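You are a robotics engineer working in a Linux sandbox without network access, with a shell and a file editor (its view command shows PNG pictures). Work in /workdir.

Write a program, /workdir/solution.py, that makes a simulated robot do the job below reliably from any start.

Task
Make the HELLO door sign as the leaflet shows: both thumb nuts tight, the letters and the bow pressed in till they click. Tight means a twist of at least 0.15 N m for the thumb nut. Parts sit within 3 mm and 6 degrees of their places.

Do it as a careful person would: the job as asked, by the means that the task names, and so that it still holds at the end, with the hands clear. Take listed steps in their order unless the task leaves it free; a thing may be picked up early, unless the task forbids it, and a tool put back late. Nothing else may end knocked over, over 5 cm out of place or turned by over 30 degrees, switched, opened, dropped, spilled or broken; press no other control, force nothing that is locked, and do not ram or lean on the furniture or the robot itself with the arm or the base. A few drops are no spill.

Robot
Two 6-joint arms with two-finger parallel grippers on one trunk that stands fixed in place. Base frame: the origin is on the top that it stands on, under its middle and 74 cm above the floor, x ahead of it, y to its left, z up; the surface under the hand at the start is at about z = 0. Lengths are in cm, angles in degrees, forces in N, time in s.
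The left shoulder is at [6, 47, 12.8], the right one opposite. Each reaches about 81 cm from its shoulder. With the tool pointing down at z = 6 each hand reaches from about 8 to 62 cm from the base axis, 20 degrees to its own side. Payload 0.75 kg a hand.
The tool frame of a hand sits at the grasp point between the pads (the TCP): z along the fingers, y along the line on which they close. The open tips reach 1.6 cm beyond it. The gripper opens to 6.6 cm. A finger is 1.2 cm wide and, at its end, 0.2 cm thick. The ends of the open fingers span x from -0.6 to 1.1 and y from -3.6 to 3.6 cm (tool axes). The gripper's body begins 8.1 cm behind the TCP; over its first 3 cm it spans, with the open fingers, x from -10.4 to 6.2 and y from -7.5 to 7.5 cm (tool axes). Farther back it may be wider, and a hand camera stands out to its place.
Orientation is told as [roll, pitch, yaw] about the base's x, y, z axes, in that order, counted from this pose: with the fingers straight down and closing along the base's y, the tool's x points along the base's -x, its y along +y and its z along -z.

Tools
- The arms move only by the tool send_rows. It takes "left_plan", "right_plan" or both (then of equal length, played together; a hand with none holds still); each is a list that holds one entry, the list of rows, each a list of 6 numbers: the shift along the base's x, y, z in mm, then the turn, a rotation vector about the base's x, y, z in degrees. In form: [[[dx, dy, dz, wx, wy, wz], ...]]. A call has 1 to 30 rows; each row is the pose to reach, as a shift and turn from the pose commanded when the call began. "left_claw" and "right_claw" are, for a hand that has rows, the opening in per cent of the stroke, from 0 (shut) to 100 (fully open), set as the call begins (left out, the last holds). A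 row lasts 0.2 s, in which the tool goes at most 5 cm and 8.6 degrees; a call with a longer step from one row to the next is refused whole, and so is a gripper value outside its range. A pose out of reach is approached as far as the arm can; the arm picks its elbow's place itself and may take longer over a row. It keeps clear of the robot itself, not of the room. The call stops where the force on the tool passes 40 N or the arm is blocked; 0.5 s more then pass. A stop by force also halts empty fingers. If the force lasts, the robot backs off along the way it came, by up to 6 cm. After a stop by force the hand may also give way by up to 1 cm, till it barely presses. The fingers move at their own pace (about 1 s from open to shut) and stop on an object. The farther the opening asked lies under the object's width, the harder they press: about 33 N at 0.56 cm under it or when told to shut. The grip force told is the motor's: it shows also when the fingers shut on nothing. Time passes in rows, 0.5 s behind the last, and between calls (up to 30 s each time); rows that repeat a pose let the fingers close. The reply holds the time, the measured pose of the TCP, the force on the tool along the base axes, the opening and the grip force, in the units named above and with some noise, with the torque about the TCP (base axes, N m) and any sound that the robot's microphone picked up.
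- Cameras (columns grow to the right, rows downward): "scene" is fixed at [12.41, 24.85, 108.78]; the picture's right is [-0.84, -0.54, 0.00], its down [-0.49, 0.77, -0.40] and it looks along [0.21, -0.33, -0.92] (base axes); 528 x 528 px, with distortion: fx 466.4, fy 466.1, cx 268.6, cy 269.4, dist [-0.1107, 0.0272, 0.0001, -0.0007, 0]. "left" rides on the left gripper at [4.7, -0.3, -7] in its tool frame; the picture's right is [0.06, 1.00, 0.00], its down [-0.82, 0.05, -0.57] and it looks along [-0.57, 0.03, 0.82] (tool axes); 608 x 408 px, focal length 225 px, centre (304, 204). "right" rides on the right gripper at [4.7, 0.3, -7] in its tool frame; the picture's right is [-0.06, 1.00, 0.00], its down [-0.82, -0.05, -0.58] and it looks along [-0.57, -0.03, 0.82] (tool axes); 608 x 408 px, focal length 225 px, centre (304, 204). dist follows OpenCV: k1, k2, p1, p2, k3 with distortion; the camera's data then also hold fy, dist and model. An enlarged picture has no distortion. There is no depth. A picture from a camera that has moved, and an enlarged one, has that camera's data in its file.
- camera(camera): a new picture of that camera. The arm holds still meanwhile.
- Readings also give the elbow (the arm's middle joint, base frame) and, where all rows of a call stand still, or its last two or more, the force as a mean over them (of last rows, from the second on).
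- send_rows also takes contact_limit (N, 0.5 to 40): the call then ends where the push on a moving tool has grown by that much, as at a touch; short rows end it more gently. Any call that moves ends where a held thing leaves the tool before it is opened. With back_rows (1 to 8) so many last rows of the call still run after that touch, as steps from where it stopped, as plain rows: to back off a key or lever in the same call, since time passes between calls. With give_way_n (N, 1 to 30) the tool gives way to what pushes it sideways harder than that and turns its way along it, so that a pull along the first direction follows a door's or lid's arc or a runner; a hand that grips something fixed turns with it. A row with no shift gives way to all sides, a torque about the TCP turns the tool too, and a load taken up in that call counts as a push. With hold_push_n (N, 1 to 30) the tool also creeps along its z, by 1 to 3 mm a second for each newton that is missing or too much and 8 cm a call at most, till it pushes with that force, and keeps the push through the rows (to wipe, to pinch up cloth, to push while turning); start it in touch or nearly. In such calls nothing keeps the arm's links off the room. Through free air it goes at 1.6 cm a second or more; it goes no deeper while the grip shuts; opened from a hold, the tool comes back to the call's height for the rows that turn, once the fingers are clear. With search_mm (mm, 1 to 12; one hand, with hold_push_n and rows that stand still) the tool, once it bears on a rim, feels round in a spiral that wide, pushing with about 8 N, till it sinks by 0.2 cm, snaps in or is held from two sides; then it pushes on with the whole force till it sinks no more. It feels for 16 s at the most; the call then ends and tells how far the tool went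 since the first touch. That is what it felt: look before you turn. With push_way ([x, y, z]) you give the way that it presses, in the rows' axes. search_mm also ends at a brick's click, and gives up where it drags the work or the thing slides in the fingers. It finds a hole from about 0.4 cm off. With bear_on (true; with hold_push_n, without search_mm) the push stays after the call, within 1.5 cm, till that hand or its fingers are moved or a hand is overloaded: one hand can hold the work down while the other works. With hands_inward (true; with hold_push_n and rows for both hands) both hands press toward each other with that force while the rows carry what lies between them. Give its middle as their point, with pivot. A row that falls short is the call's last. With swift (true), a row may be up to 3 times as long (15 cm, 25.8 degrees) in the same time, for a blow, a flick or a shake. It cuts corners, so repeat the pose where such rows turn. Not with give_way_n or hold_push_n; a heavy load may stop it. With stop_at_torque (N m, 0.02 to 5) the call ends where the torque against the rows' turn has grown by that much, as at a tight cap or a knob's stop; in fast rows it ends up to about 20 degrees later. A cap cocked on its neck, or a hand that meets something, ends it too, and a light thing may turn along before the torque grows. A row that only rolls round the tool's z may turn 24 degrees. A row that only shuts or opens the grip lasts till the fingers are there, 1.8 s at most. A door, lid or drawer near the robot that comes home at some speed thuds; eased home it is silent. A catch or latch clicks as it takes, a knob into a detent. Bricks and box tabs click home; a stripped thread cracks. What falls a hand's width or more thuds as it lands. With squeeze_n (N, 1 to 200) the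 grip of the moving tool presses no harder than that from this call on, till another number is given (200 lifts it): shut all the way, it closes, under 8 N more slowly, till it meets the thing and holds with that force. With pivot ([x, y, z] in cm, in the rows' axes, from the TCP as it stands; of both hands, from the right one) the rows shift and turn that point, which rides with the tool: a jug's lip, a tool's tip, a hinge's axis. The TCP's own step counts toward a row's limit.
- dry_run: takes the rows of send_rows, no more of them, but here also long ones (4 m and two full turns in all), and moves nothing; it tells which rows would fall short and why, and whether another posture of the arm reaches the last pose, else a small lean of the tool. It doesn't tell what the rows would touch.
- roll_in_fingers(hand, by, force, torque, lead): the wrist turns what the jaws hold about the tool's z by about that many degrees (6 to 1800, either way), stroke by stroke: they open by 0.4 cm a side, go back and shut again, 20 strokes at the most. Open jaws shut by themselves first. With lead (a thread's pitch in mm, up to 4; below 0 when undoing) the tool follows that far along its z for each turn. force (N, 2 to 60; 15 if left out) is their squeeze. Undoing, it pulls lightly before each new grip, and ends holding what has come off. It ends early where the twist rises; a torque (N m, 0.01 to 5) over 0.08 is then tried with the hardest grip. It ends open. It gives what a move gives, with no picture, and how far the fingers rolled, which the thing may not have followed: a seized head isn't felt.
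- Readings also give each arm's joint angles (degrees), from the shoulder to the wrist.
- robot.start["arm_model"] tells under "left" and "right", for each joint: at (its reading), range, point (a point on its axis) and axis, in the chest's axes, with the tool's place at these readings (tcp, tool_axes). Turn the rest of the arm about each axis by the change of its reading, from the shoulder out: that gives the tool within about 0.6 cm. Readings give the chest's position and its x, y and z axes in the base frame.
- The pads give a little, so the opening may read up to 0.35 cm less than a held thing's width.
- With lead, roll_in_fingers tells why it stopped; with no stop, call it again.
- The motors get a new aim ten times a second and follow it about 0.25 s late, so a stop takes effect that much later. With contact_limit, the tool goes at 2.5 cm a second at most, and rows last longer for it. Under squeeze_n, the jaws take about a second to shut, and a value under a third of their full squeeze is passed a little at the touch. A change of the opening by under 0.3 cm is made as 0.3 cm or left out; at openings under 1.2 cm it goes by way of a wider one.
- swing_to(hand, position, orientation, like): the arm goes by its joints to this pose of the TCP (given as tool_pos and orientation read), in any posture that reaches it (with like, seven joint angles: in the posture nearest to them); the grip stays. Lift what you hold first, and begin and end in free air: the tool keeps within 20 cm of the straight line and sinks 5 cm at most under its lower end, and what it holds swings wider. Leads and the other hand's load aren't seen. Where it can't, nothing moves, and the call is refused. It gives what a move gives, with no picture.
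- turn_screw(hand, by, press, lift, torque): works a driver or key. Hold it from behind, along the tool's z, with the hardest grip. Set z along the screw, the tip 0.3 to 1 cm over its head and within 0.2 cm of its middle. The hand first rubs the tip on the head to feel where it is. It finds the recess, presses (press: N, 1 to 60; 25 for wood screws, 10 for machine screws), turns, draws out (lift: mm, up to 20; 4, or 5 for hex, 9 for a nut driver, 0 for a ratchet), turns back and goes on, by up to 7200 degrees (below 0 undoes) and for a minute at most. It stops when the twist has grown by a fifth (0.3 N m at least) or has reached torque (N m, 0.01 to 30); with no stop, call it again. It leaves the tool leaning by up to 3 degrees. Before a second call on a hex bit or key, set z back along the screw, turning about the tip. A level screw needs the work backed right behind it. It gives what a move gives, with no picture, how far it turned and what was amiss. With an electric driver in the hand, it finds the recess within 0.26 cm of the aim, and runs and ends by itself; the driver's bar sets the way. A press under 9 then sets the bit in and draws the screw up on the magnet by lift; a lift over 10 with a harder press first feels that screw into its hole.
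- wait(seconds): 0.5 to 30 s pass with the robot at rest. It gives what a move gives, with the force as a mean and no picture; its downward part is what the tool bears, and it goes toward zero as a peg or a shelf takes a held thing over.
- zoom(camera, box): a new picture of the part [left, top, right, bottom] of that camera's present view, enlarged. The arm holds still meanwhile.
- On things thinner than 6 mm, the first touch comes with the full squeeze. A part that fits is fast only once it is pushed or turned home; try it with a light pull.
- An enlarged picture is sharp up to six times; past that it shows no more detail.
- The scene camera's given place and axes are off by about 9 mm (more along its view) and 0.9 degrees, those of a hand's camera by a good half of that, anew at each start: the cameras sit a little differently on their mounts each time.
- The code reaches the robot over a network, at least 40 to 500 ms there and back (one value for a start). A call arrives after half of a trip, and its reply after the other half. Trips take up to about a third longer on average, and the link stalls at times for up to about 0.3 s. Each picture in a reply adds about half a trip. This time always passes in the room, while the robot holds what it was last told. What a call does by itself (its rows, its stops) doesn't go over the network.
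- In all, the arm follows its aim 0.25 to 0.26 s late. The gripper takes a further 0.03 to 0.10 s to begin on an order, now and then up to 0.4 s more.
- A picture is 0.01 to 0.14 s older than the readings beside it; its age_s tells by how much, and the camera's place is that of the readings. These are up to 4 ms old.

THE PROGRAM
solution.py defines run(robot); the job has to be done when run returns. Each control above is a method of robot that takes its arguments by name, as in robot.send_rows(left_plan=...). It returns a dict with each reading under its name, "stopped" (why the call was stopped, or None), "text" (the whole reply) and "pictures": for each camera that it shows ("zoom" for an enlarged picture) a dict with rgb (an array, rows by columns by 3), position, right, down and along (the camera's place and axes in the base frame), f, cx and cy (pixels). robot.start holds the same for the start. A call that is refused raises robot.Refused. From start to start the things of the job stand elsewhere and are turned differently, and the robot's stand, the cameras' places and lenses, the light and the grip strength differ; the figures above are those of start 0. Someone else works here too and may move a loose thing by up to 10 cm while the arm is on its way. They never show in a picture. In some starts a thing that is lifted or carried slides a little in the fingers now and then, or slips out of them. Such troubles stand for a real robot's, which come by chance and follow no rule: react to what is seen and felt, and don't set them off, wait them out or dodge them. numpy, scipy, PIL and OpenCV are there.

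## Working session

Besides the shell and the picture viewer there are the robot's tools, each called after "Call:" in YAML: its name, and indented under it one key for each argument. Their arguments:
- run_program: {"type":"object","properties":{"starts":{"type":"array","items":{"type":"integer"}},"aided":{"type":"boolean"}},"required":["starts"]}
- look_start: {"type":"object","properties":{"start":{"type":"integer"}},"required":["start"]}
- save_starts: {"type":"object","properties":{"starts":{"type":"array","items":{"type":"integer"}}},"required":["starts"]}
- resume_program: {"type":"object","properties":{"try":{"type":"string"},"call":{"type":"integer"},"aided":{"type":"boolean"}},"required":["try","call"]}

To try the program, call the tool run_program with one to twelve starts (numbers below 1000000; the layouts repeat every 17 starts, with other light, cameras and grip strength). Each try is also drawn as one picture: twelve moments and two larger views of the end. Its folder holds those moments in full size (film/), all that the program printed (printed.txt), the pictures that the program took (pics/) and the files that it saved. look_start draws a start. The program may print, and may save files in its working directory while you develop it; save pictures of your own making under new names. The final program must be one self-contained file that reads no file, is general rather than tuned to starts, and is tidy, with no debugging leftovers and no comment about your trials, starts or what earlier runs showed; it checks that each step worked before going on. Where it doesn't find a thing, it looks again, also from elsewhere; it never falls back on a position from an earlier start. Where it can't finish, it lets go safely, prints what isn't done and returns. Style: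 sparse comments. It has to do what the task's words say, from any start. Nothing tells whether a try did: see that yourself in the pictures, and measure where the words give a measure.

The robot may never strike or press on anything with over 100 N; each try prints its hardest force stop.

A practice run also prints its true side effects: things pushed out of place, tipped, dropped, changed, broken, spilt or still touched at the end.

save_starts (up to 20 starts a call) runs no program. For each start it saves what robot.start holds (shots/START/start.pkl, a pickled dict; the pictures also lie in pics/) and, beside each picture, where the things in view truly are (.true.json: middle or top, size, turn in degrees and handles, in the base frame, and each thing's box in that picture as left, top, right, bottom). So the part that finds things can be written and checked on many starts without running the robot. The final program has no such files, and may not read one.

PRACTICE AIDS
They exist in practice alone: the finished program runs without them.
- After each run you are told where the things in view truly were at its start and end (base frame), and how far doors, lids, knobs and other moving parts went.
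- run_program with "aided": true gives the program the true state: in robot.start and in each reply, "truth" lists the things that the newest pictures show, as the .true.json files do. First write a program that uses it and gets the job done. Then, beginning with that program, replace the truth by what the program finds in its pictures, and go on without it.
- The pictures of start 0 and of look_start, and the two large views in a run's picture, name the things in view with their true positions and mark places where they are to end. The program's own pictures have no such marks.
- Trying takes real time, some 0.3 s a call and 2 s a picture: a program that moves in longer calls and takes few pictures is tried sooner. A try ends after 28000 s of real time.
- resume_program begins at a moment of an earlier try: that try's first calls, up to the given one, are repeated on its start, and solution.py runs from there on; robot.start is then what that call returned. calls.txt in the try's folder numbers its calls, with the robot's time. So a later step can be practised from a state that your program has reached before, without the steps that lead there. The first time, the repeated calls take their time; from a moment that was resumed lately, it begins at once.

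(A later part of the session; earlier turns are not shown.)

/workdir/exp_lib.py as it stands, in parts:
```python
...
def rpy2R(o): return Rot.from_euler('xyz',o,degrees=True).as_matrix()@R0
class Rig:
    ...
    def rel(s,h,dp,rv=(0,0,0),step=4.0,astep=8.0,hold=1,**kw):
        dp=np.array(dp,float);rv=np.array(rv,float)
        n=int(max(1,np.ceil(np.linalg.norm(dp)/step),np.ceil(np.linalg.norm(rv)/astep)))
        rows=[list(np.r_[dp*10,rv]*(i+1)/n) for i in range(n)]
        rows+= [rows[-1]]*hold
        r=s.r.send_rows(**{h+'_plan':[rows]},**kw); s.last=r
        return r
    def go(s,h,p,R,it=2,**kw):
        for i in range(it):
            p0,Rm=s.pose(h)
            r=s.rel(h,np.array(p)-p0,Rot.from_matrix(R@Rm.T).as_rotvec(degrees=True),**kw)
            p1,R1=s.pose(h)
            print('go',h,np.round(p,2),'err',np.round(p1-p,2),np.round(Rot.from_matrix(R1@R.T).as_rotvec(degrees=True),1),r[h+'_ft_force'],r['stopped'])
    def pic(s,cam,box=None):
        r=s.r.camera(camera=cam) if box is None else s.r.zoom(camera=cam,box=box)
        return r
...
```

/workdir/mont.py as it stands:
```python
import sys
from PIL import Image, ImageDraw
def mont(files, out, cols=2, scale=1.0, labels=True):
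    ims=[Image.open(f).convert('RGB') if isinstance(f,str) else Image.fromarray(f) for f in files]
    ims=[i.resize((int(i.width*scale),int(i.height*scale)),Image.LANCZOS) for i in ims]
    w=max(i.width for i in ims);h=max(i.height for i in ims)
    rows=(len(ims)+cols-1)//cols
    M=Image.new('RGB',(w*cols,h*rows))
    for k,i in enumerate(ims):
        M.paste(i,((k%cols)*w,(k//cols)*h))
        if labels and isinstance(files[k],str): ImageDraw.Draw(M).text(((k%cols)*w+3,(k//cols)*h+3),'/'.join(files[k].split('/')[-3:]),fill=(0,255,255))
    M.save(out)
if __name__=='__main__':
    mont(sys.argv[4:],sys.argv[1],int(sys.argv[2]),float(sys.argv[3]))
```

View /workdir/v/a.png

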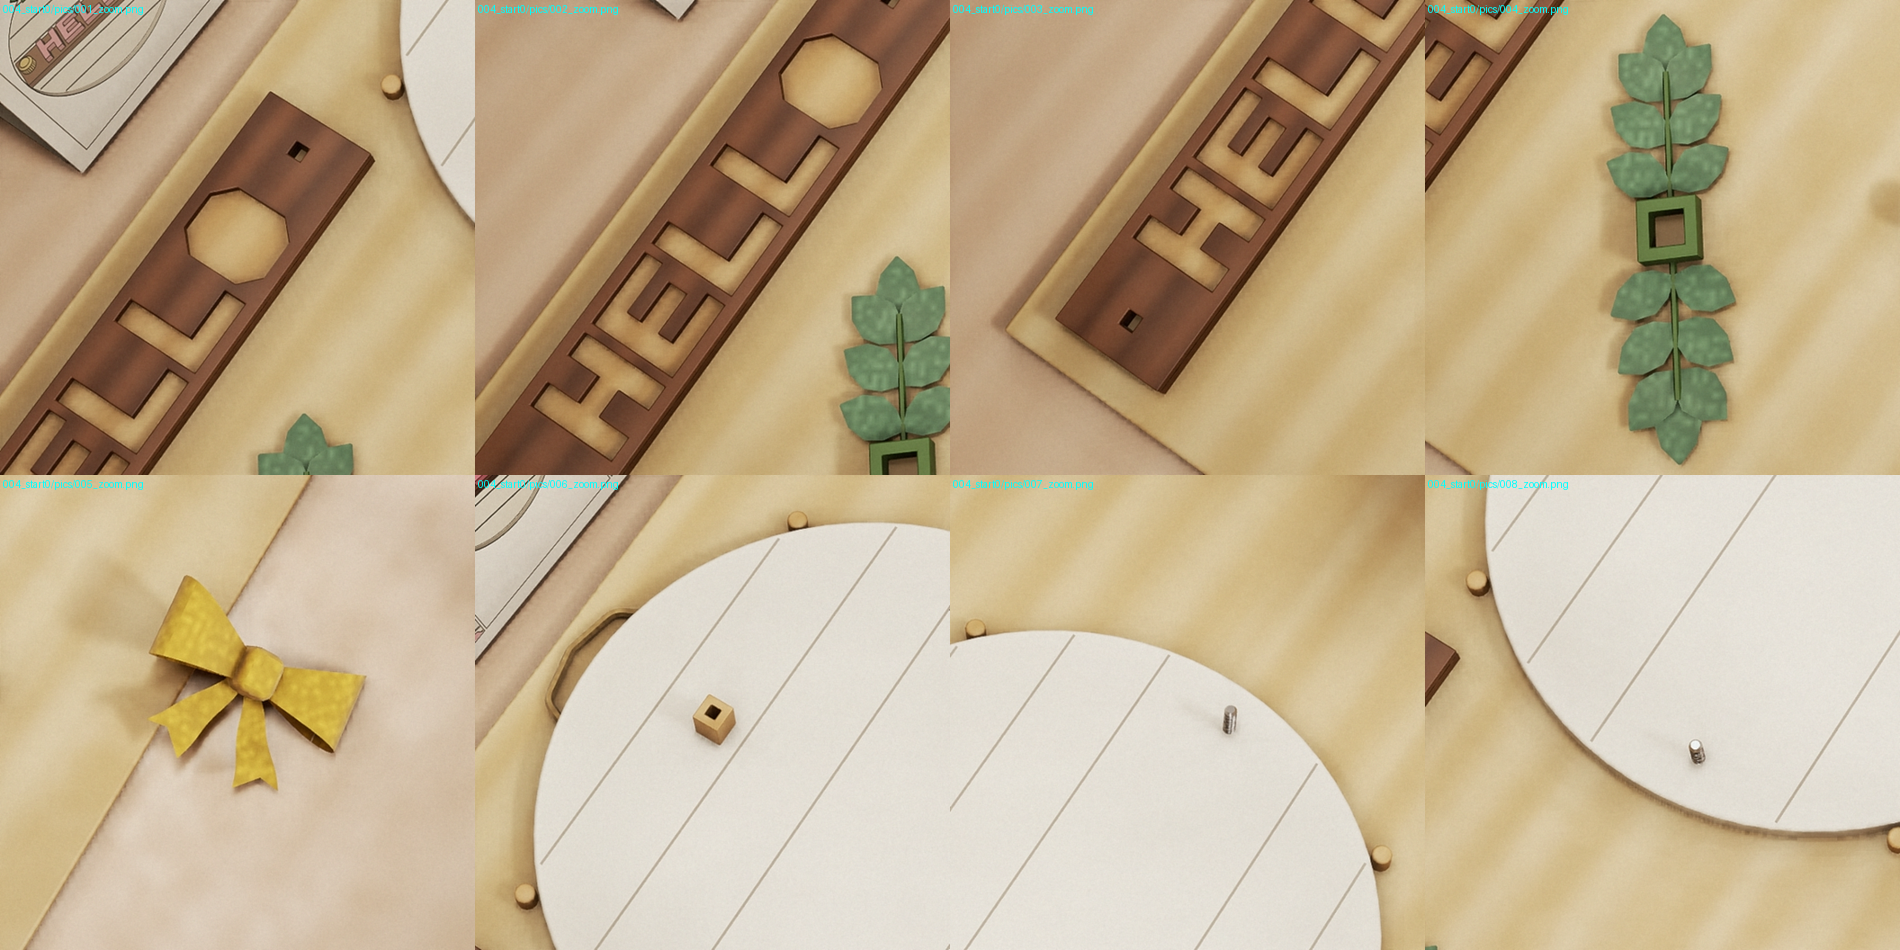

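View /workdir/v/b.png

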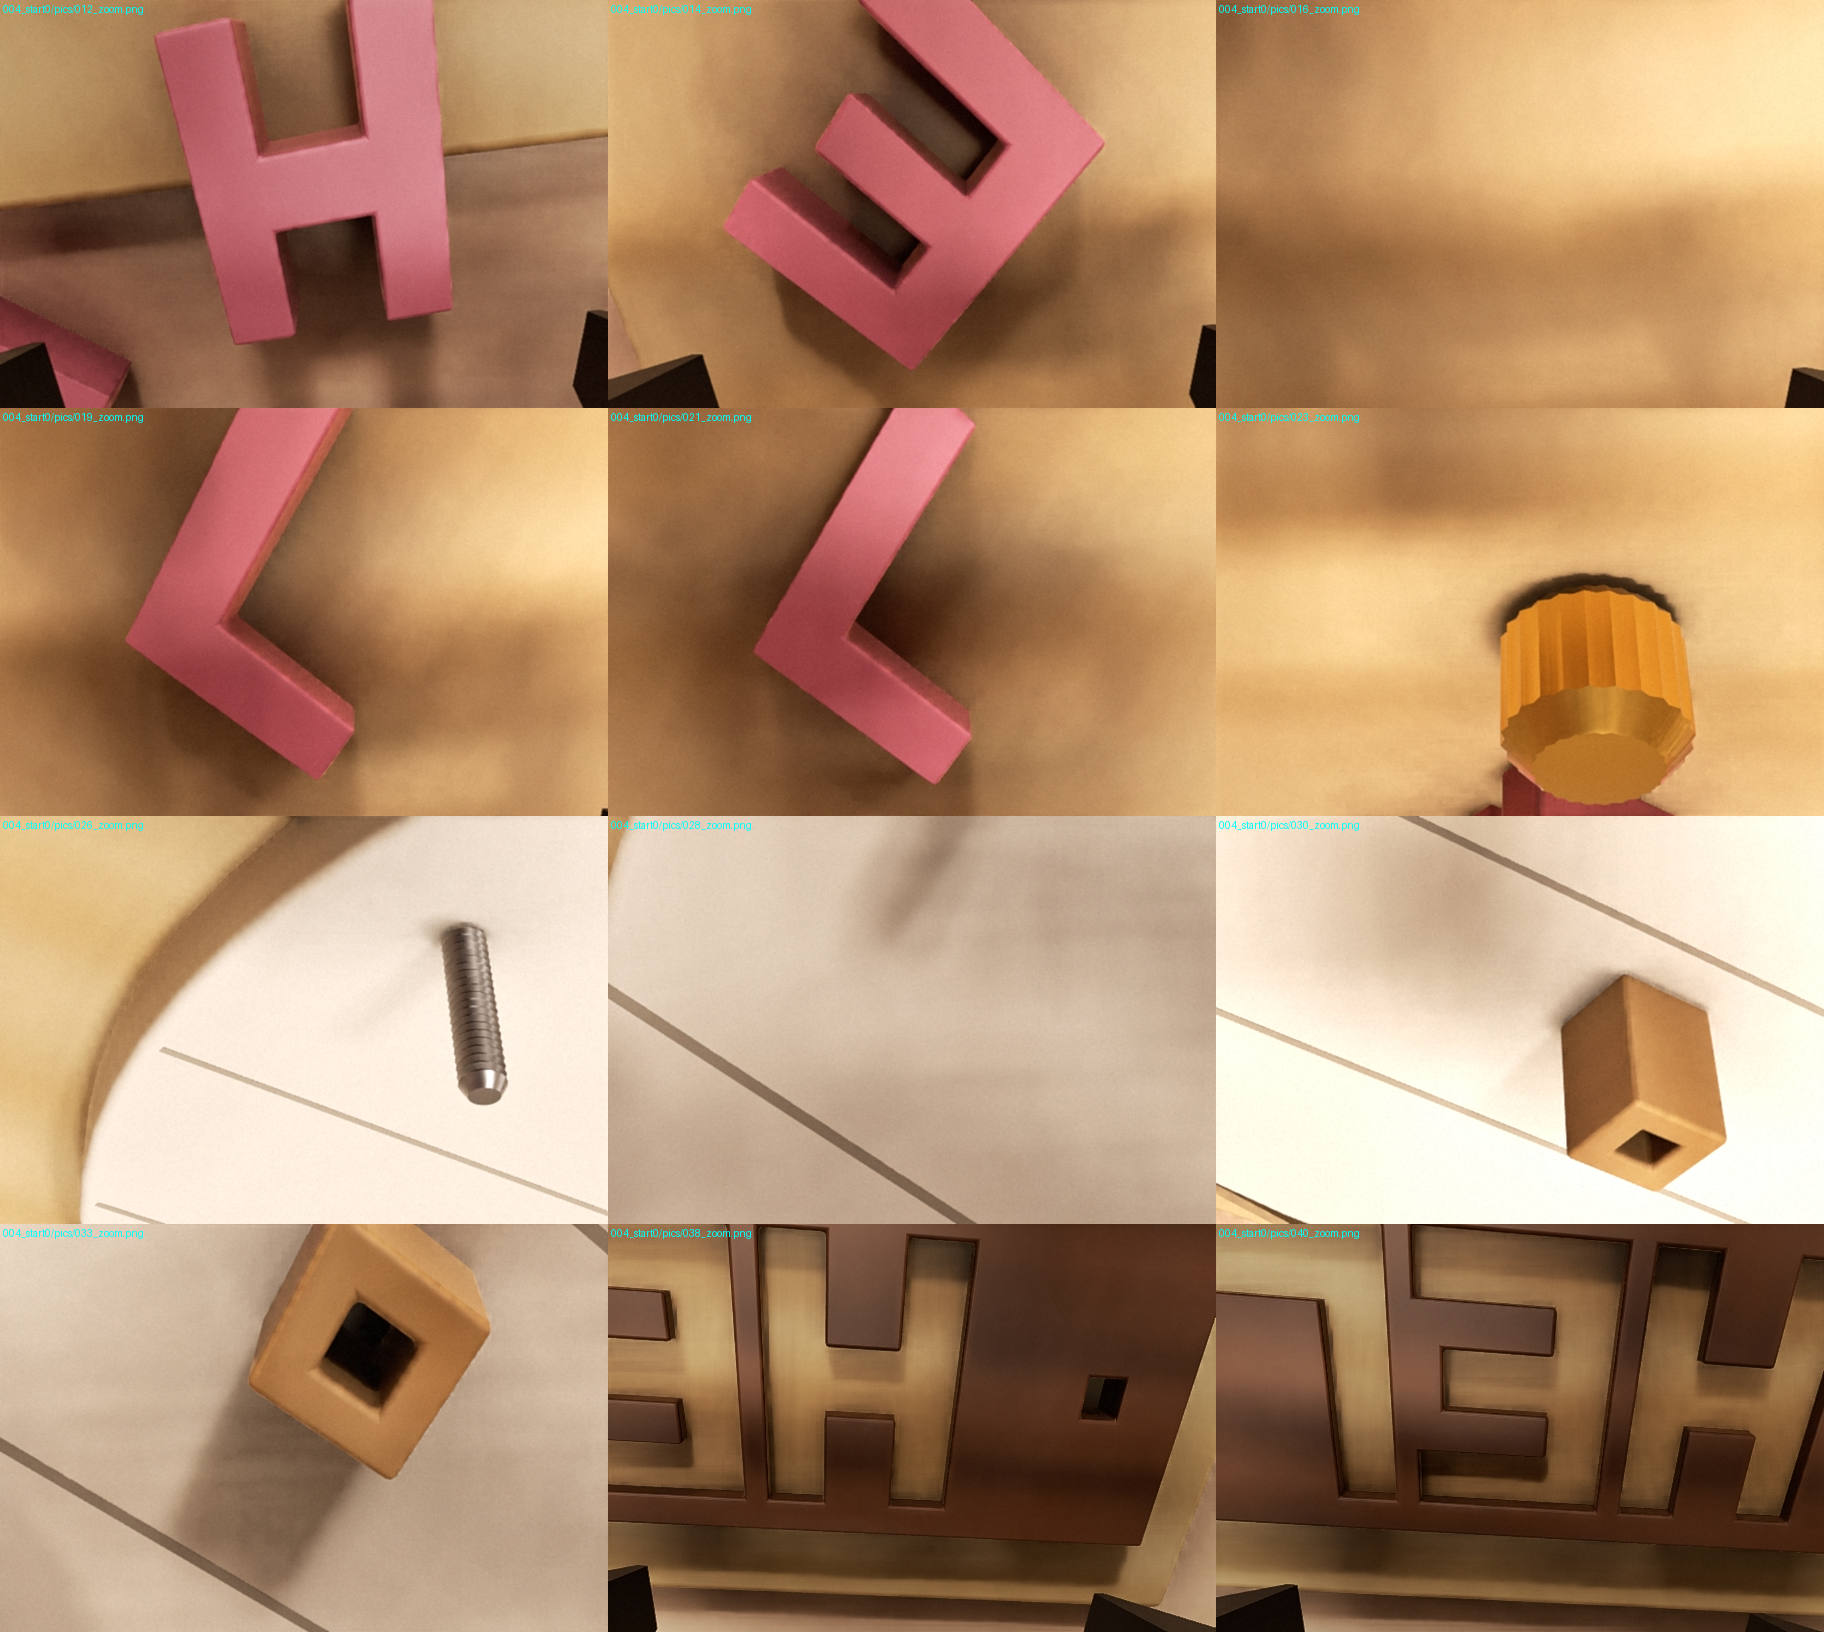

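View /workdir/v/c.png

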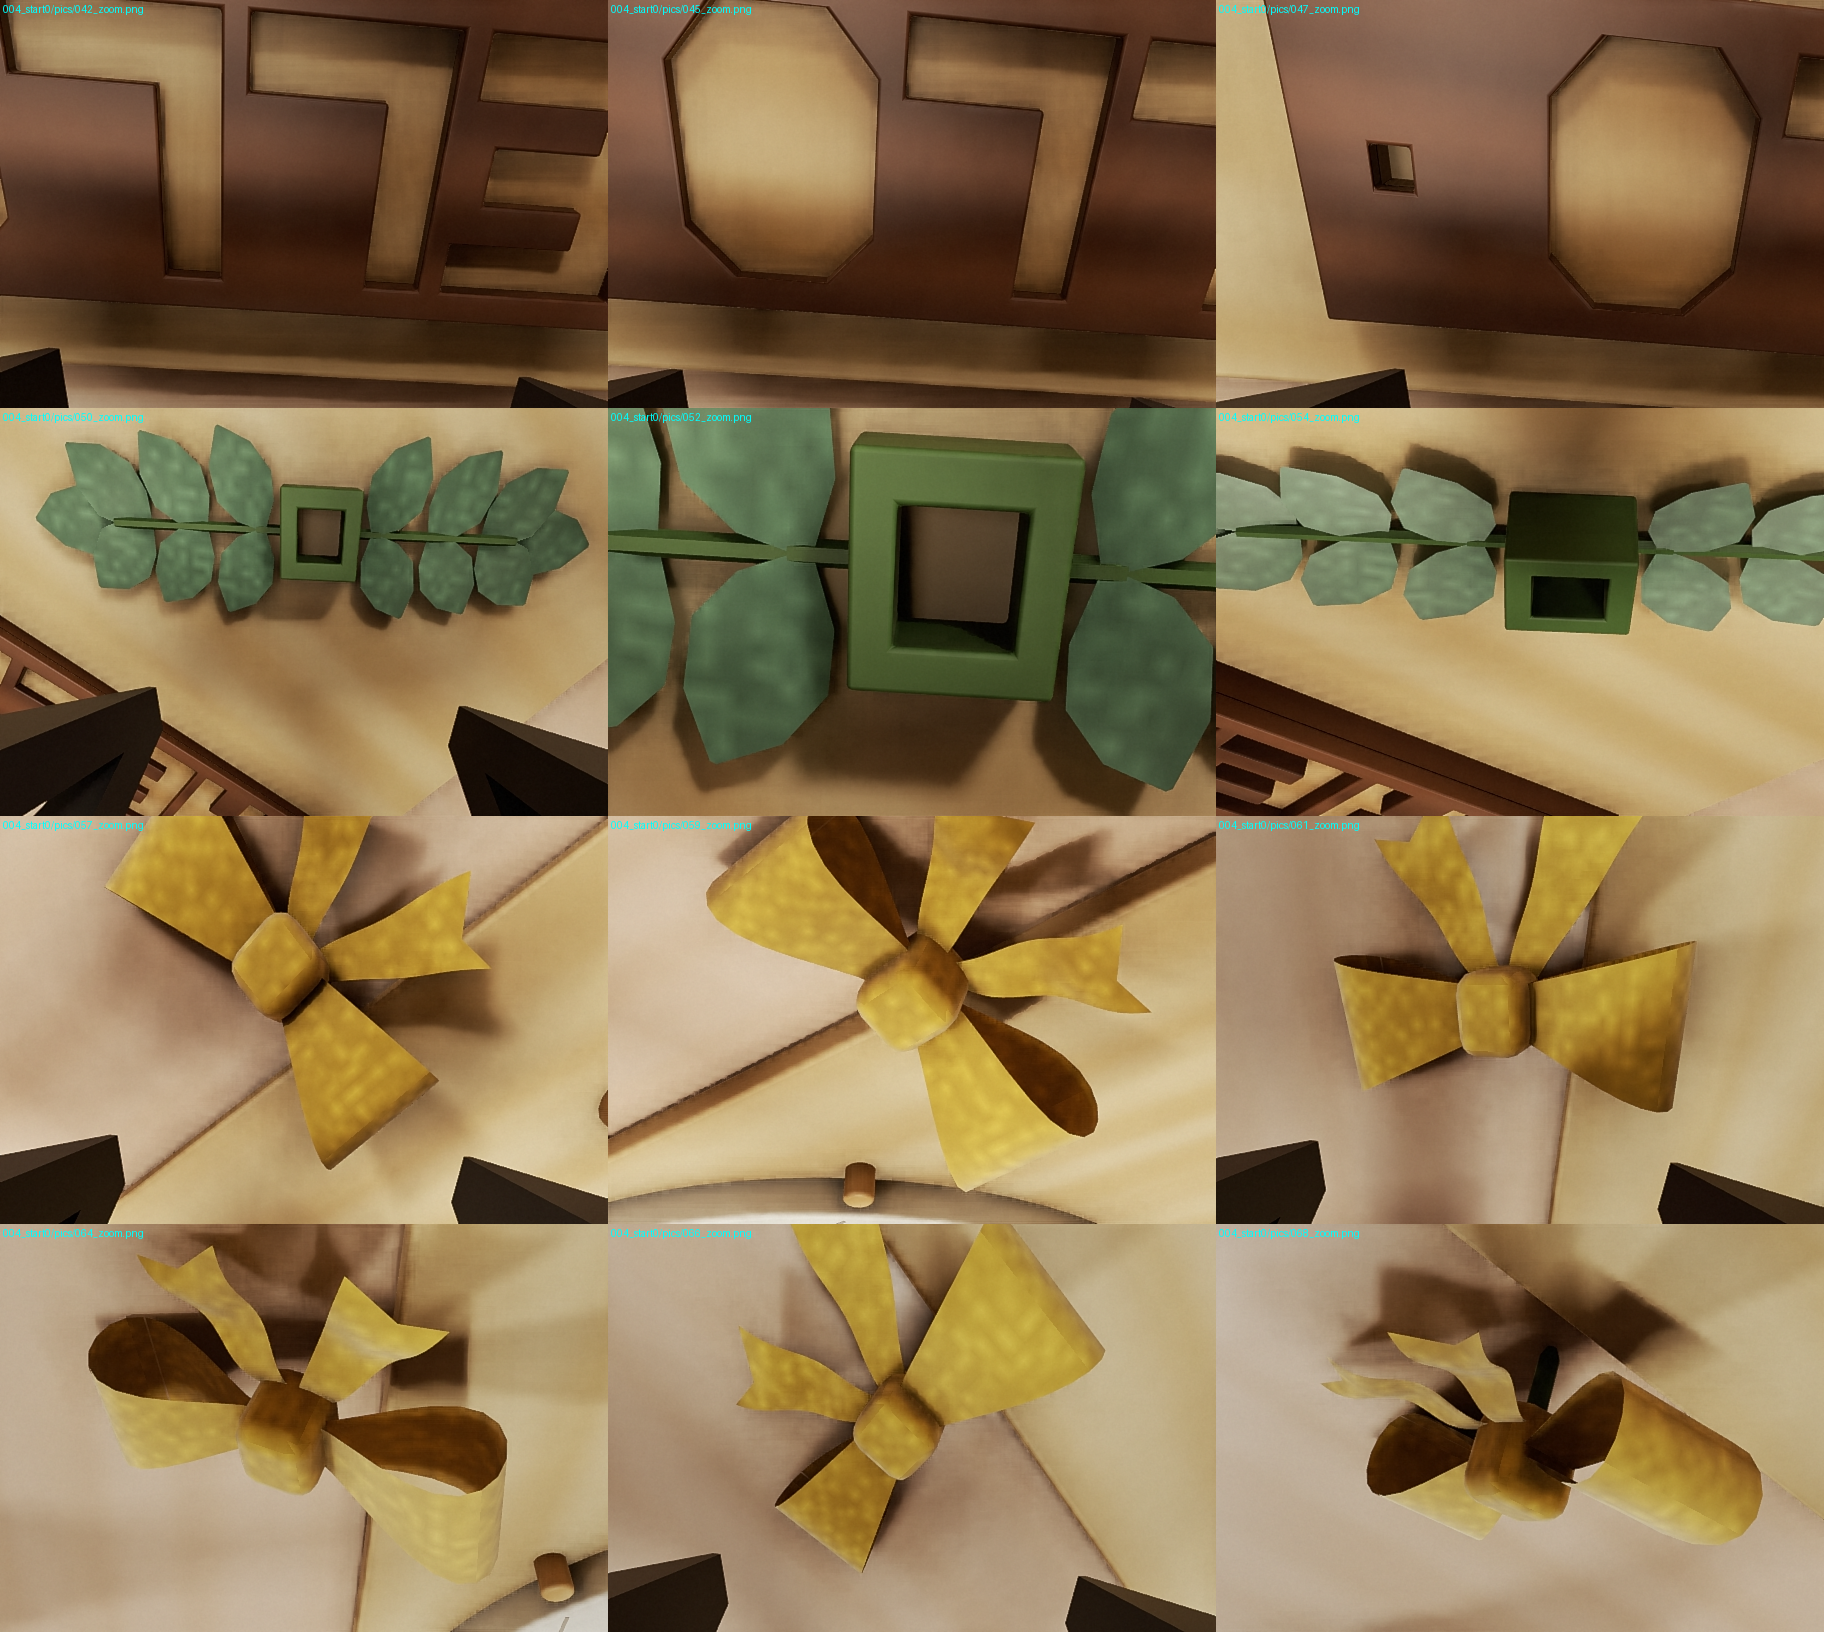

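```bash
cd /workdir; cat > dev.py <<'E'
import json, glob, pickle, numpy as np, cv2
from PIL import Image
from mont import mont
def loadpic(f):
    j=json.load(open(f[:-4]+'.json')); j['rgb']=np.array(Image.open(f).convert('RGB')); return j
def Rc(p): return np.array([p['right'],p['down'],p['along']]).T
def proj(p,P):
    q=(np.asarray(P,float)-p['position'])@Rc(p); return np.stack([p['f']*q[...,0]/q[...,2]+p['cx'],p['f']*q[...,1]/q[...,2]+p['cy']],-1)
E
python3 - <<'E'
from dev import *
d='runs/004_start0/pics/'
outs=[]
for n in ('001','002','003'):
    p=loadpic(d+n+'_zoom.png')
    s=50
    X,Y=np.meshgrid(np.arange(-17,17,1/s),np.arange(5,-5,-1/s))
    P=np.stack([50.5+Y,20.5-X,0*X+2.1],-1)
    uv=proj(p,P).astype(np.float32)
    outs.append(cv2.remap(p['rgb'],uv[...,0],uv[...,1],cv2.INTER_CUBIC))
o=np.max(outs,0) 
o=np.where(outs[1].sum(-1,keepdims=True)>0,outs[1],o)
Image.fromarray(o).save('v/a.png')
E
cat runs/004_start0/pics/001_zoom.json runs/004_start0/pics/012_zoom.json
```

```text
{"position": [12.41, 24.85, 108.78], "right": [-0.8426, -0.5386, 0.0], "down": [-0.4944, 0.7735, -0.3965], "along": [0.2135, -0.334, -0.9181], "f": 2727.7, "cx": 888.8, "cy": -72.1, "age_s": 0.08}{"position": [52.76, -34.12, 13.74], "right": [0.0597, 0.9982, -0.0035], "down": [0.8246, -0.0473, 0.5637], "along": [0.5625, -0.0366, -0.826], "f": 650.6, "cx": 309.8, "cy": 463.0, "age_s": 0.034}
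```

View /workdir/v/a.png

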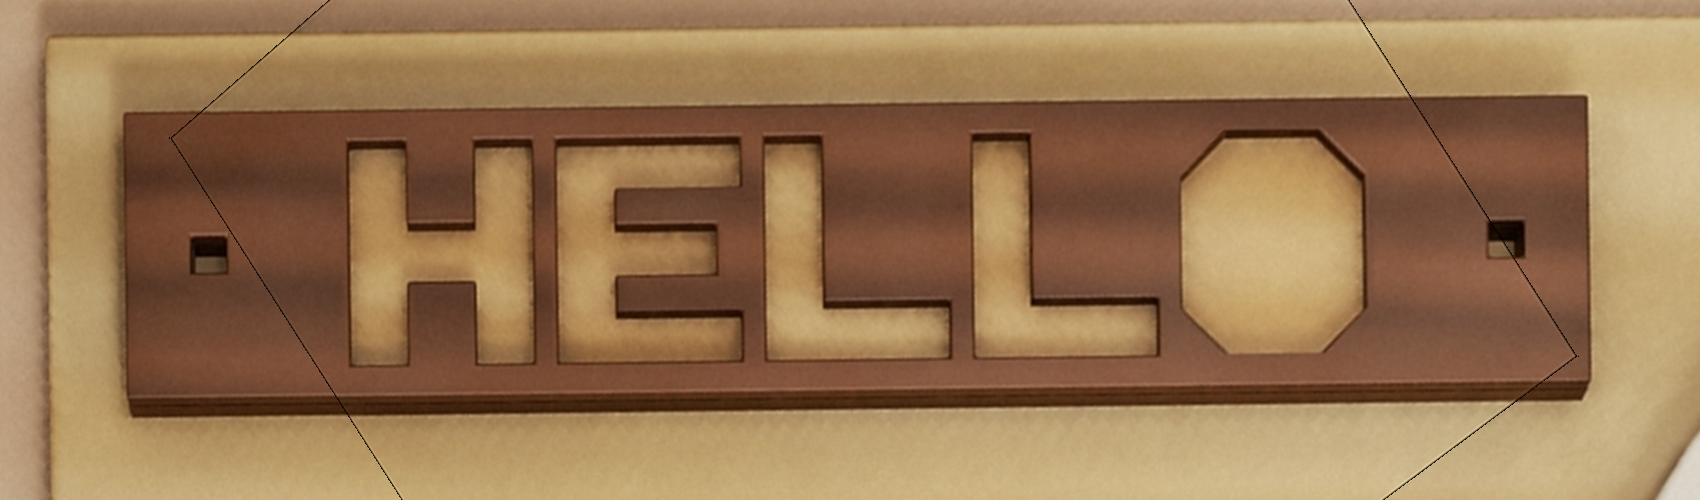

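```bash
cd /workdir
cat > exp_log.py <<'E'

class Logged:
    def __init__(s,r):
        s._r=r; s.start=r.start; s.Refused=r.Refused; s._n=0
        s._f=open('log.pkl','wb'); s._put('start',{},r.start)
    def _put(s,name,kw,r):
        import pickle
        r={k:v for k,v in r.items()}
        r['pictures']={c:{k:v for k,v in p.items() if k!='rgb'} for c,p in r.get('pictures',{}).items()}
        pickle.dump((name,kw,r),s._f); s._f.flush()
    def __getattr__(s,name):
        def f(**kw):
            s._n+=1
            r=getattr(s._r,name)(**kw); s._put(name,kw,r); return r
        return f
E
cat >> dev.py <<'E'
def loadlog(d):
    out=[]; f=open(d+'/log.pkl','rb')
    while True:
        try: out.append(pickle.load(f))
        except EOFError: return out
def lastrun(k=1): return sorted(glob.glob('/workdir/runs/*'),key=lambda s:int(s.split('/')[-1].split('_')[0]))[-k]
E
cat exp_lib.py exp_log.py > solution.py; cat >> solution.py <<'E'
def run(robot):
    robot=Logged(robot)
    g=Rig(robot)
    rng=np.random.default_rng(int(robot.start['right_tool_pos'][0]*100))
    g.go('right',[34,-25,16],rpy2R([0,0,30]),it=1)
    g.go('right',[30,-13,9],rpy2R([0,0,30]),it=1)
    for c in (100,70,40,15,0,100):
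        r=g.rel('right',[0,0,0],hold=5,right_claw=c); print(c,r['right_opening'],r['right_finger_force'])
        g.pic('right')
    for k in range(14):
        g.go('right',[rng.uniform(30,44),rng.uniform(-20,-2),rng.uniform(9,16)],rpy2R([rng.uniform(-10,10),rng.uniform(-10,10),rng.uniform(-100,150)]),it=1)
        g.pic('right')
        for j in range(6):
            s=rng.choice([0.2,0.4,0.8])
            g.rel('right',rng.normal(size=3)*s,rng.normal(size=3)*s*1.5,hold=3)
        g.pic('right')
    g.go('right',[34,-39,25],rpy2R([0,0,0]),it=1)
    g.go('left',[36,20,18],rpy2R([0,0,-30]),it=1)
    g.go('left',[30,0,9],rpy2R([0,0,-40]),it=1)
    for c in (100,70,40,15,0,100):
        r=g.rel('left',[0,0,0],hold=5,left_claw=c); print(c,r['left_opening'],r['left_finger_force'])
        g.pic('left')
E
```

```text
(no output)
```

Call:
run_program:
  starts: [0,1,2]

```text
start 0: the program ran to its end; ended at 217 s after 155 calls; force stops 0; side effects: none; picture: runs/005_start0/film.png
truly, at the start (base frame, cm): sign plank middle [50.5, 20.5, 1.5], turned -90.0 degrees; leaf spray middle [37.3, 24.5, 1.7], turned -52.0 degrees; thumb nut middle [40.2, -47.6, 2.0], turned 76.0 degrees; thumb nut middle [20.9, -35.0, 2.0], turned 80.0 degrees; h-shaped letter middle [55.4, -34.4, 1.8], turned 94.0 degrees; e-shaped letter middle [46.3, -49.0, 1.8], turned -136.0 degrees; l-shaped letter middle [59.0, -41.6, 0.9], turned -36.0 degrees; l-shaped letter middle [28.0, -45.6, 1.8], turned 47.0 degrees; o-shaped letter middle [50.2, -42.2, 1.8], turned 53.0 degrees; yellow bow middle [18.3, 12.4, 1.7], turned -173.0 degrees; door round middle [38.4, -9.0, 2.5], turned -90.0 degrees; sign board middle [38.0, -9.0, 1.4], turned -90.0 degrees
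truly, at the end (base frame, cm): sign plank middle [50.5, 20.5, 1.5], turned -90.0 degrees; leaf spray middle [37.3, 24.5, 1.7], turned -52.0 degrees; thumb nut middle [40.2, -47.6, 2.0], turned 76.0 degrees; thumb nut middle [20.9, -35.0, 2.0], turned 80.0 degrees; h-shaped letter middle [55.4, -34.4, 1.8], turned 94.0 degrees; e-shaped letter middle [46.3, -49.0, 1.8], turned -136.0 degrees; l-shaped letter middle [59.0, -41.6, 0.9], turned -36.0 degrees; l-shaped letter middle [28.0, -45.6, 1.8], turned 47.0 degrees; o-shaped letter middle [50.2, -42.2, 1.8], turned 53.0 degrees; yellow bow middle [18.3, 12.4, 1.7], turned -173.0 degrees; door round middle [38.4, -9.0, 2.5], turned -90.0 degrees; sign board middle [38.0, -9.0, 1.4], turned -90.0 degrees; door sign leaflet middle [67.9, -8.0, 13.3], turned -92.0 degrees
go right [ 34 -25  16] err [ 0.17 -0.18  0.06] [ 0.2 -0.3 -0.5] [-1.1, -0.6, 3.7] None
go right [ 30 -13   9] err [-0.47 -0.2  -0.16] [-0.3  0.3  0.5] [-5.3, -8.5, -0.5] None
100 6.6 0.1
70 4.6 0.0
40 2.59 0.0
15 1.0 0.0
0 0.0 26.0
100 6.6 0.1
go right [ 43.55 -15.75   9.17] err [-0.06 -0.27 -0.17] [ 0.1  1.  -0.1] [-9.8, -7.0, -2.1] None
go right [34.37 -8.32 12.33] err [-0.21 -0.15  1.39] [ 1.6 -0.2 -0.5] [-8.3, -10.1, -3.4] None
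go right [ 32.18 -15.66  10.16] err [-0.09  0.39  0.76] [-4.6  0.7  0.8] [5.9, 8.7, 0.7] None
go right [ 41.81 -15.53  15.65] err [-0.43 -0.11  1.18] [ 0.3 -1.8  0.7] [-9.2, -9.6, -4.6] None
go right [ 33.84 -11.7   11.82] err [ 0.24 -0.13 -1.38] [-1.4  1.6 -0.8] [8.3, 10.7, 1.2] None
go right [ 39.06 -20.    11.3 ] err [ 0.24 -0.17  0.22] [ 0.1  3.4 -0.5] [4.6, 3.6, -3.5] None
go right [ 31.3  -15.18  10.61] err [ 0.34  0.07 -0.08] [-1.7 -0.8  0.5] [5.3, 8.1, 0.5] None
go right [37.85 -4.21  9.3 ] err [-0.03  0.05 -0.42] [-0.7 -0.4  0.4] [-9.0, -14.9, -2.6] None
go right [ 30.83 -15.19  14.09] err [0.42 0.17 0.32] [-3.5  0.1 -0.3] [7.0, 8.6, 1.4] None
go right [ 35.82 -15.06  11.55] err [-0.1  -0.18  0.13] [-0.1  0.9 -0.4] [-9.1, -7.8, -2.7] None
go right [37.69 -7.4  14.11] err [-0.08 -0.03  0.12] [-1.5  0.2  0.4] [-10.4, -11.9, -4.1] None
go right [42.39 -8.08  9.9 ] err [-1.36  1.02  2.12] [ -1.9  -1.9 -46.4] [-1.4, 0.5, 1.4] None
go right [ 38.58 -19.07   9.75] err [ 0.15 -0.13 -1.16] [-1.4  1.1  0.3] [8.7, 8.1, -0.1] None
go right [41.41 -5.52 14.51] err [0.12 0.02 0.75] [-2. -1. -0.] [-12.3, -15.0, -5.8] None
go right [ 34 -39  25] err [0.39 0.16 1.92] [ 0.9  4.1 -0.1] [8.7, 3.3, 4.3] None
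go left [36 20 18] err [-0.26  0.27 -0.04] [0.4 0.2 0.2] [-7.0, 7.0, -2.3] None
go left [30  0  9] err [ 0.02  0.01 -0.69] [-0.1 -0.2 -0.1] [-7.0, 13.8, -2.2] None
100 6.6 0.0
70 4.6 0.1
40 2.59 0.0
15 1.0 0.1
0 0.0 25.7
100 6.6 0.2

start 1: the program ran to its end; ended at 208 s after 155 calls; force stops 0; side effects: none; picture: runs/005_start1/film.png
truly, at the start (base frame, cm): sign plank middle [50.5, 20.5, 1.5], turned -90.0 degrees; leaf spray middle [39.5, 21.0, 1.7], turned -86.0 degrees; thumb nut middle [28.2, -49.5, 2.0], turned 70.0 degrees; thumb nut middle [53.3, -35.9, 2.0], turned 112.0 degrees; h-shaped letter middle [51.4, -30.5, 1.8], turned 100.0 degrees; e-shaped letter middle [52.8, -46.5, 1.8], turned 135.0 degrees; l-shaped letter middle [43.9, -34.1, 1.8], turned -113.0 degrees; l-shaped letter middle [25.6, -33.1, 1.8], turned 68.0 degrees; o-shaped letter middle [49.1, -55.6, 1.6], turned 78.0 degrees; yellow bow middle [31.8, 16.2, 2.2], turned 89.0 degrees; door round middle [38.4, -9.0, 2.5], turned -90.0 degrees
truly, at the end (base frame, cm): sign plank middle [50.5, 20.5, 1.5], turned -90.0 degrees; leaf spray middle [39.5, 21.0, 1.7], turned -86.0 degrees; thumb nut middle [28.2, -49.5, 2.0], turned 70.0 degrees; thumb nut middle [53.3, -35.9, 2.0], turned 112.0 degrees; h-shaped letter middle [51.4, -30.5, 1.8], turned 100.0 degrees; e-shaped letter middle [52.8, -46.5, 1.8], turned 135.0 degrees; l-shaped letter middle [43.9, -34.1, 1.8], turned -113.0 degrees; l-shaped letter middle [25.6, -33.1, 1.8], turned 68.0 degrees; o-shaped letter middle [49.1, -55.6, 1.6], turned 78.0 degrees; yellow bow middle [31.8, 16.2, 2.2], turned 89.0 degrees; door round middle [38.4, -9.0, 2.5], turned -90.0 degrees; sign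 board middle [38.0, -9.0, 1.4], turned -90.0 degrees; door sign leaflet middle [68.9, -2.0, 13.3], turned -87.0 degrees
go right [ 34 -25  16] err [-0.46 -0.06  0.4 ] [ 0.5 -0.3 -0.5] [0.9, -0.3, 4.2] None
go right [ 30 -13   9] err [-0.02 -0.57 -0.49] [-0.7  0.6  0.7] [-4.0, -5.4, 0.2] None
100 6.6 0.0
70 4.59 0.1
40 2.61 0.0
15 0.99 0.1
0 0.0 26.2
100 6.54 0.1
go right [41.46 -2.41 10.95] err [-1.7  -1.25 -0.47] [ 0.4  1.  19.4] [-7.6, -9.9, -1.3] None
go right [ 30.95 -17.32  10.68] err [0.37 0.33 0.97] [ 0.7 -0.9 -0.4] [6.9, 7.4, 0.3] None
go right [ 31.26 -16.    15.2 ] err [-0.34 -0.65 -2.63] [ 5.   8.  87.9] [0.5, 0.4, -5.7] None
go right [ 34.57 -11.5   10.47] err [-0.39 -0.07  1.13] [-0.1  3.  -1.4] [-8.0, -10.2, -2.0] None
go right [32.83 -6.56 12.56] err [0.22 0.21 0.47] [-0.4 -0.4  0.5] [1.3, 0.5, 2.9] None
go right [ 33.51 -10.62  10.25] err [-0.24  0.19 -1.29] [-1.6  2.5 -0.4] [9.1, 10.7, 0.2] None
go right [33.42 -2.55 13.02] err [ 0.26 -0.26  1.78] [1.9 1.  0.1] [-7.1, -12.3, -3.9] None
go right [ 31.89 -18.63   9.83] err [ 0.08  0.07 -0.78] [-2.5  1.2  0.7] [6.9, 6.9, -0.5] None
go right [42.04 -2.77 11.26] err [-0.86 -2.65  0.45] [  0.5   0.6 -12.2] [-6.9, -8.9, -1.2] None
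go right [33.29 -3.9  15.02] err [ 0.09  0.08 -1.61] [-3.   1.   0.1] [8.5, 11.7, 1.4] None
go right [40.76 -7.24 14.47] err [-0.06 -0.1  -0.94] [-1.8  2.   0. ] [7.2, 9.8, 3.1] None
go right [ 32.76 -17.08  10.27] err [ 0.07 -0.42  1.03] [-1.1 -1.2 -0.4] [6.9, 8.7, 0.1] None
go right [ 41.44 -13.19   9.04] err [-0.3   0.05  0.18] [-1.2 -0.4  0.4] [-8.0, -8.7, -1.5] None
go right [ 31.74 -17.32  12.04] err [ 0.27 -0.19 -0.51] [-1.1  0.7  0.3] [7.2, 7.7, 0.6] None
go right [ 34 -39  25] err [ 0.1   0.31 -0.9 ] [ 0.1  1.4 -0.3] [-0.1, 1.1, -5.5] None
go left [36 20 18] err [-0.33  0.14  0.21] [-0.  -0.2  0. ] [-6.9, 7.0, -3.5] None
go left [30  0  9] err [ 0.15  0.31 -0.34] [ 0.4 -0.  -0.1] [-6.6, 12.9, -1.6] None
100 6.6 0.0
70 4.59 0.1
40 2.61 0.0
15 0.99 0.0
0 0.0 26.1
100 6.6 0.1

start 2: the program ran to its end; ended at 196 s after 155 calls; force stops 0; side effects: none; picture: runs/005_start2/film.png
truly, at the start (base frame, cm): sign plank middle [50.5, 20.5, 1.5], turned -90.0 degrees; leaf spray middle [39.5, 21.0, 1.7], turned -86.0 degrees; thumb nut middle [36.0, -34.4, 2.0], turned -151.0 degrees; thumb nut middle [32.8, -42.9, 2.0], turned 10.0 degrees; h-shaped letter middle [28.2, -49.3, 1.8], turned -95.0 degrees; e-shaped letter middle [37.3, -27.8, 1.8], turned 97.0 degrees; l-shaped letter middle [50.7, -51.9, 1.8], turned -113.0 degrees; l-shaped letter middle [18.1, -42.1, 0.9], turned -168.0 degrees; o-shaped letter middle [42.0, -41.6, 1.8], turned 52.0 degrees; yellow bow middle [24.7, 22.6, 2.2], turned 178.0 degrees
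truly, at the end (base frame, cm): sign plank middle [50.5, 20.5, 1.5], turned -90.0 degrees; leaf spray middle [39.5, 21.0, 1.7], turned -86.0 degrees; thumb nut middle [36.0, -34.4, 2.0], turned -151.0 degrees; thumb nut middle [32.8, -42.9, 2.0], turned 10.0 degrees; h-shaped letter middle [28.2, -49.3, 1.8], turned -95.0 degrees; e-shaped letter middle [37.3, -27.8, 1.8], turned 97.0 degrees; l-shaped letter middle [50.7, -51.9, 1.8], turned -113.0 degrees; l-shaped letter middle [18.1, -42.1, 0.9], turned -168.0 degrees; o-shaped letter middle [42.0, -41.6, 1.8], turned 52.0 degrees; yellow bow middle [24.7, 22.6, 2.2], turned 178.0 degrees; door round middle [38.4, -9.0, 2.5], turned -90.0 degrees; sign board middle [38.0, -9.0, 1.4], turned -90.0 degrees; door sign leaflet middle [67.5, -17.4, 13.3], turned -88.0 degrees
go right [ 34 -25  16] err [-0.4  -0.19 -0.06] [-0.3  0.5 -0.2] [-5.4, -4.9, -0.9] None
go right [ 30 -13   9] err [-0.09 -0.29 -0.09] [-0.1 -0.2  0.4] [-5.0, -7.5, -0.6] None
100 6.6 0.0
70 4.6 0.1
40 2.6 0.1
15 1.0 0.1
0 0.0 26.2
100 6.6 0.1
go right [42.41 -5.34 13.12] err [-1.06 -0.59 -0.64] [ 0.5 -0.7  6.6] [-6.2, -6.6, -1.4] None
go right [ 41.98 -17.    15.41] err [0.22 0.46 0.68] [1.5 1.7 0.3] [9.4, 7.7, 2.0] None
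go right [ 41.38 -17.21  12.76] err [ 0.07  0.06 -1.68] [-1.7  1.5  0.4] [9.2, 6.7, -0.5] None
go right [ 40.39 -15.16  12.16] err [ 0.03 -0.12 -1.3 ] [-0.8  2.3 -0.2] [9.5, 7.7, 1.5] None
go right [ 38.94 -16.85  15.76] err [-0.18 -0.02  1.3 ] [-2.2 -1.3  0.6] [-6.3, -7.7, -3.7] None
go right [ 38.78 -18.96  12.91] err [-0.28  0.14 -0.64] [-1.2  0.4  0.8] [7.5, 6.9, 0.8] None
go right [ 32.22 -10.6   12.14] err [ 0.04 -0.46  1.24] [ 1.6  0.2 -1. ] [-5.7, -8.7, -2.4] None
go right [ 37.08 -14.8   13.71] err [-0.03  0.3  -0.06] [ 0.8  1.5 -0.2] [-8.3, -8.7, -3.0] None
go right [43.08 -2.95 10.09] err [-0.4 -1.5  0.7] [-2.5  1.2 11.7] [-3.4, -4.4, -0.1] None
go right [ 33.72 -12.78  13.2 ] err [0.26 0.15 0.39] [-2.4  3.8 -0.4] [8.2, 10.7, 0.7] None
go right [32.77 -7.11 13.28] err [-0.61 -1.46  1.49] [  0.4  -0.5 -38.8] [-1.1, -0.9, 1.8] None
go right [ 32.86 -19.83  12.5 ] err [-0.24  0.18  0.34] [-3.6  0.9  0.3] [7.3, 6.1, 0.7] None
go right [36.72 -9.22 15.79] err [-0.17 -0.36  0.32] [ 0.5  0.7 -0.6] [-6.3, -7.6, -1.6] None
go right [34.89 -7.66 15.85] err [-0.08 -0.01  1.72] [-1.9 -1.9  0.5] [-5.7, -9.7, -3.4] None
go right [ 34 -39  25] err [0.25 0.09 0.25] [-1.2  0.4  0.2] [7.4, 2.7, 2.6] None
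go left [36 20 18] err [-0.3   0.8   0.02] [0.6 0.2 0.1] [-6.4, 7.0, -3.0] None
go left [30  0  9] err [ 0.2  -0.29 -0.26] [-0.1 -0.3  0. ] [-6.8, 14.7, -2.9] None
100 6.6 0.2
70 4.6 0.1
40 2.6 0.1
15 1.0 0.0
0 0.0 25.6
100 6.55 0.0
```

```bash
cd /workdir; ls runs; d=$(ls -d runs/* | tail -1); grep -v '^go' $d/printed.txt; F=($(ls $d/pics/*right.png)); python3 mont.py v/a.png 3 1 ${F[@]:1:5} ${F[@]:7:1} ${F[@]:9:1} ${F[@]:11:1} ${F[@]:13:1}
```

```text
002_start0
003_start0
004_start0
005_start0
005_start1
005_start2
100 6.6 0.0
70 4.6 0.1
40 2.6 0.1
15 1.0 0.1
0 0.0 26.2
100 6.6 0.1
100 6.6 0.2
70 4.6 0.1
40 2.6 0.1
15 1.0 0.0
0 0.0 25.6
100 6.55 0.0
```

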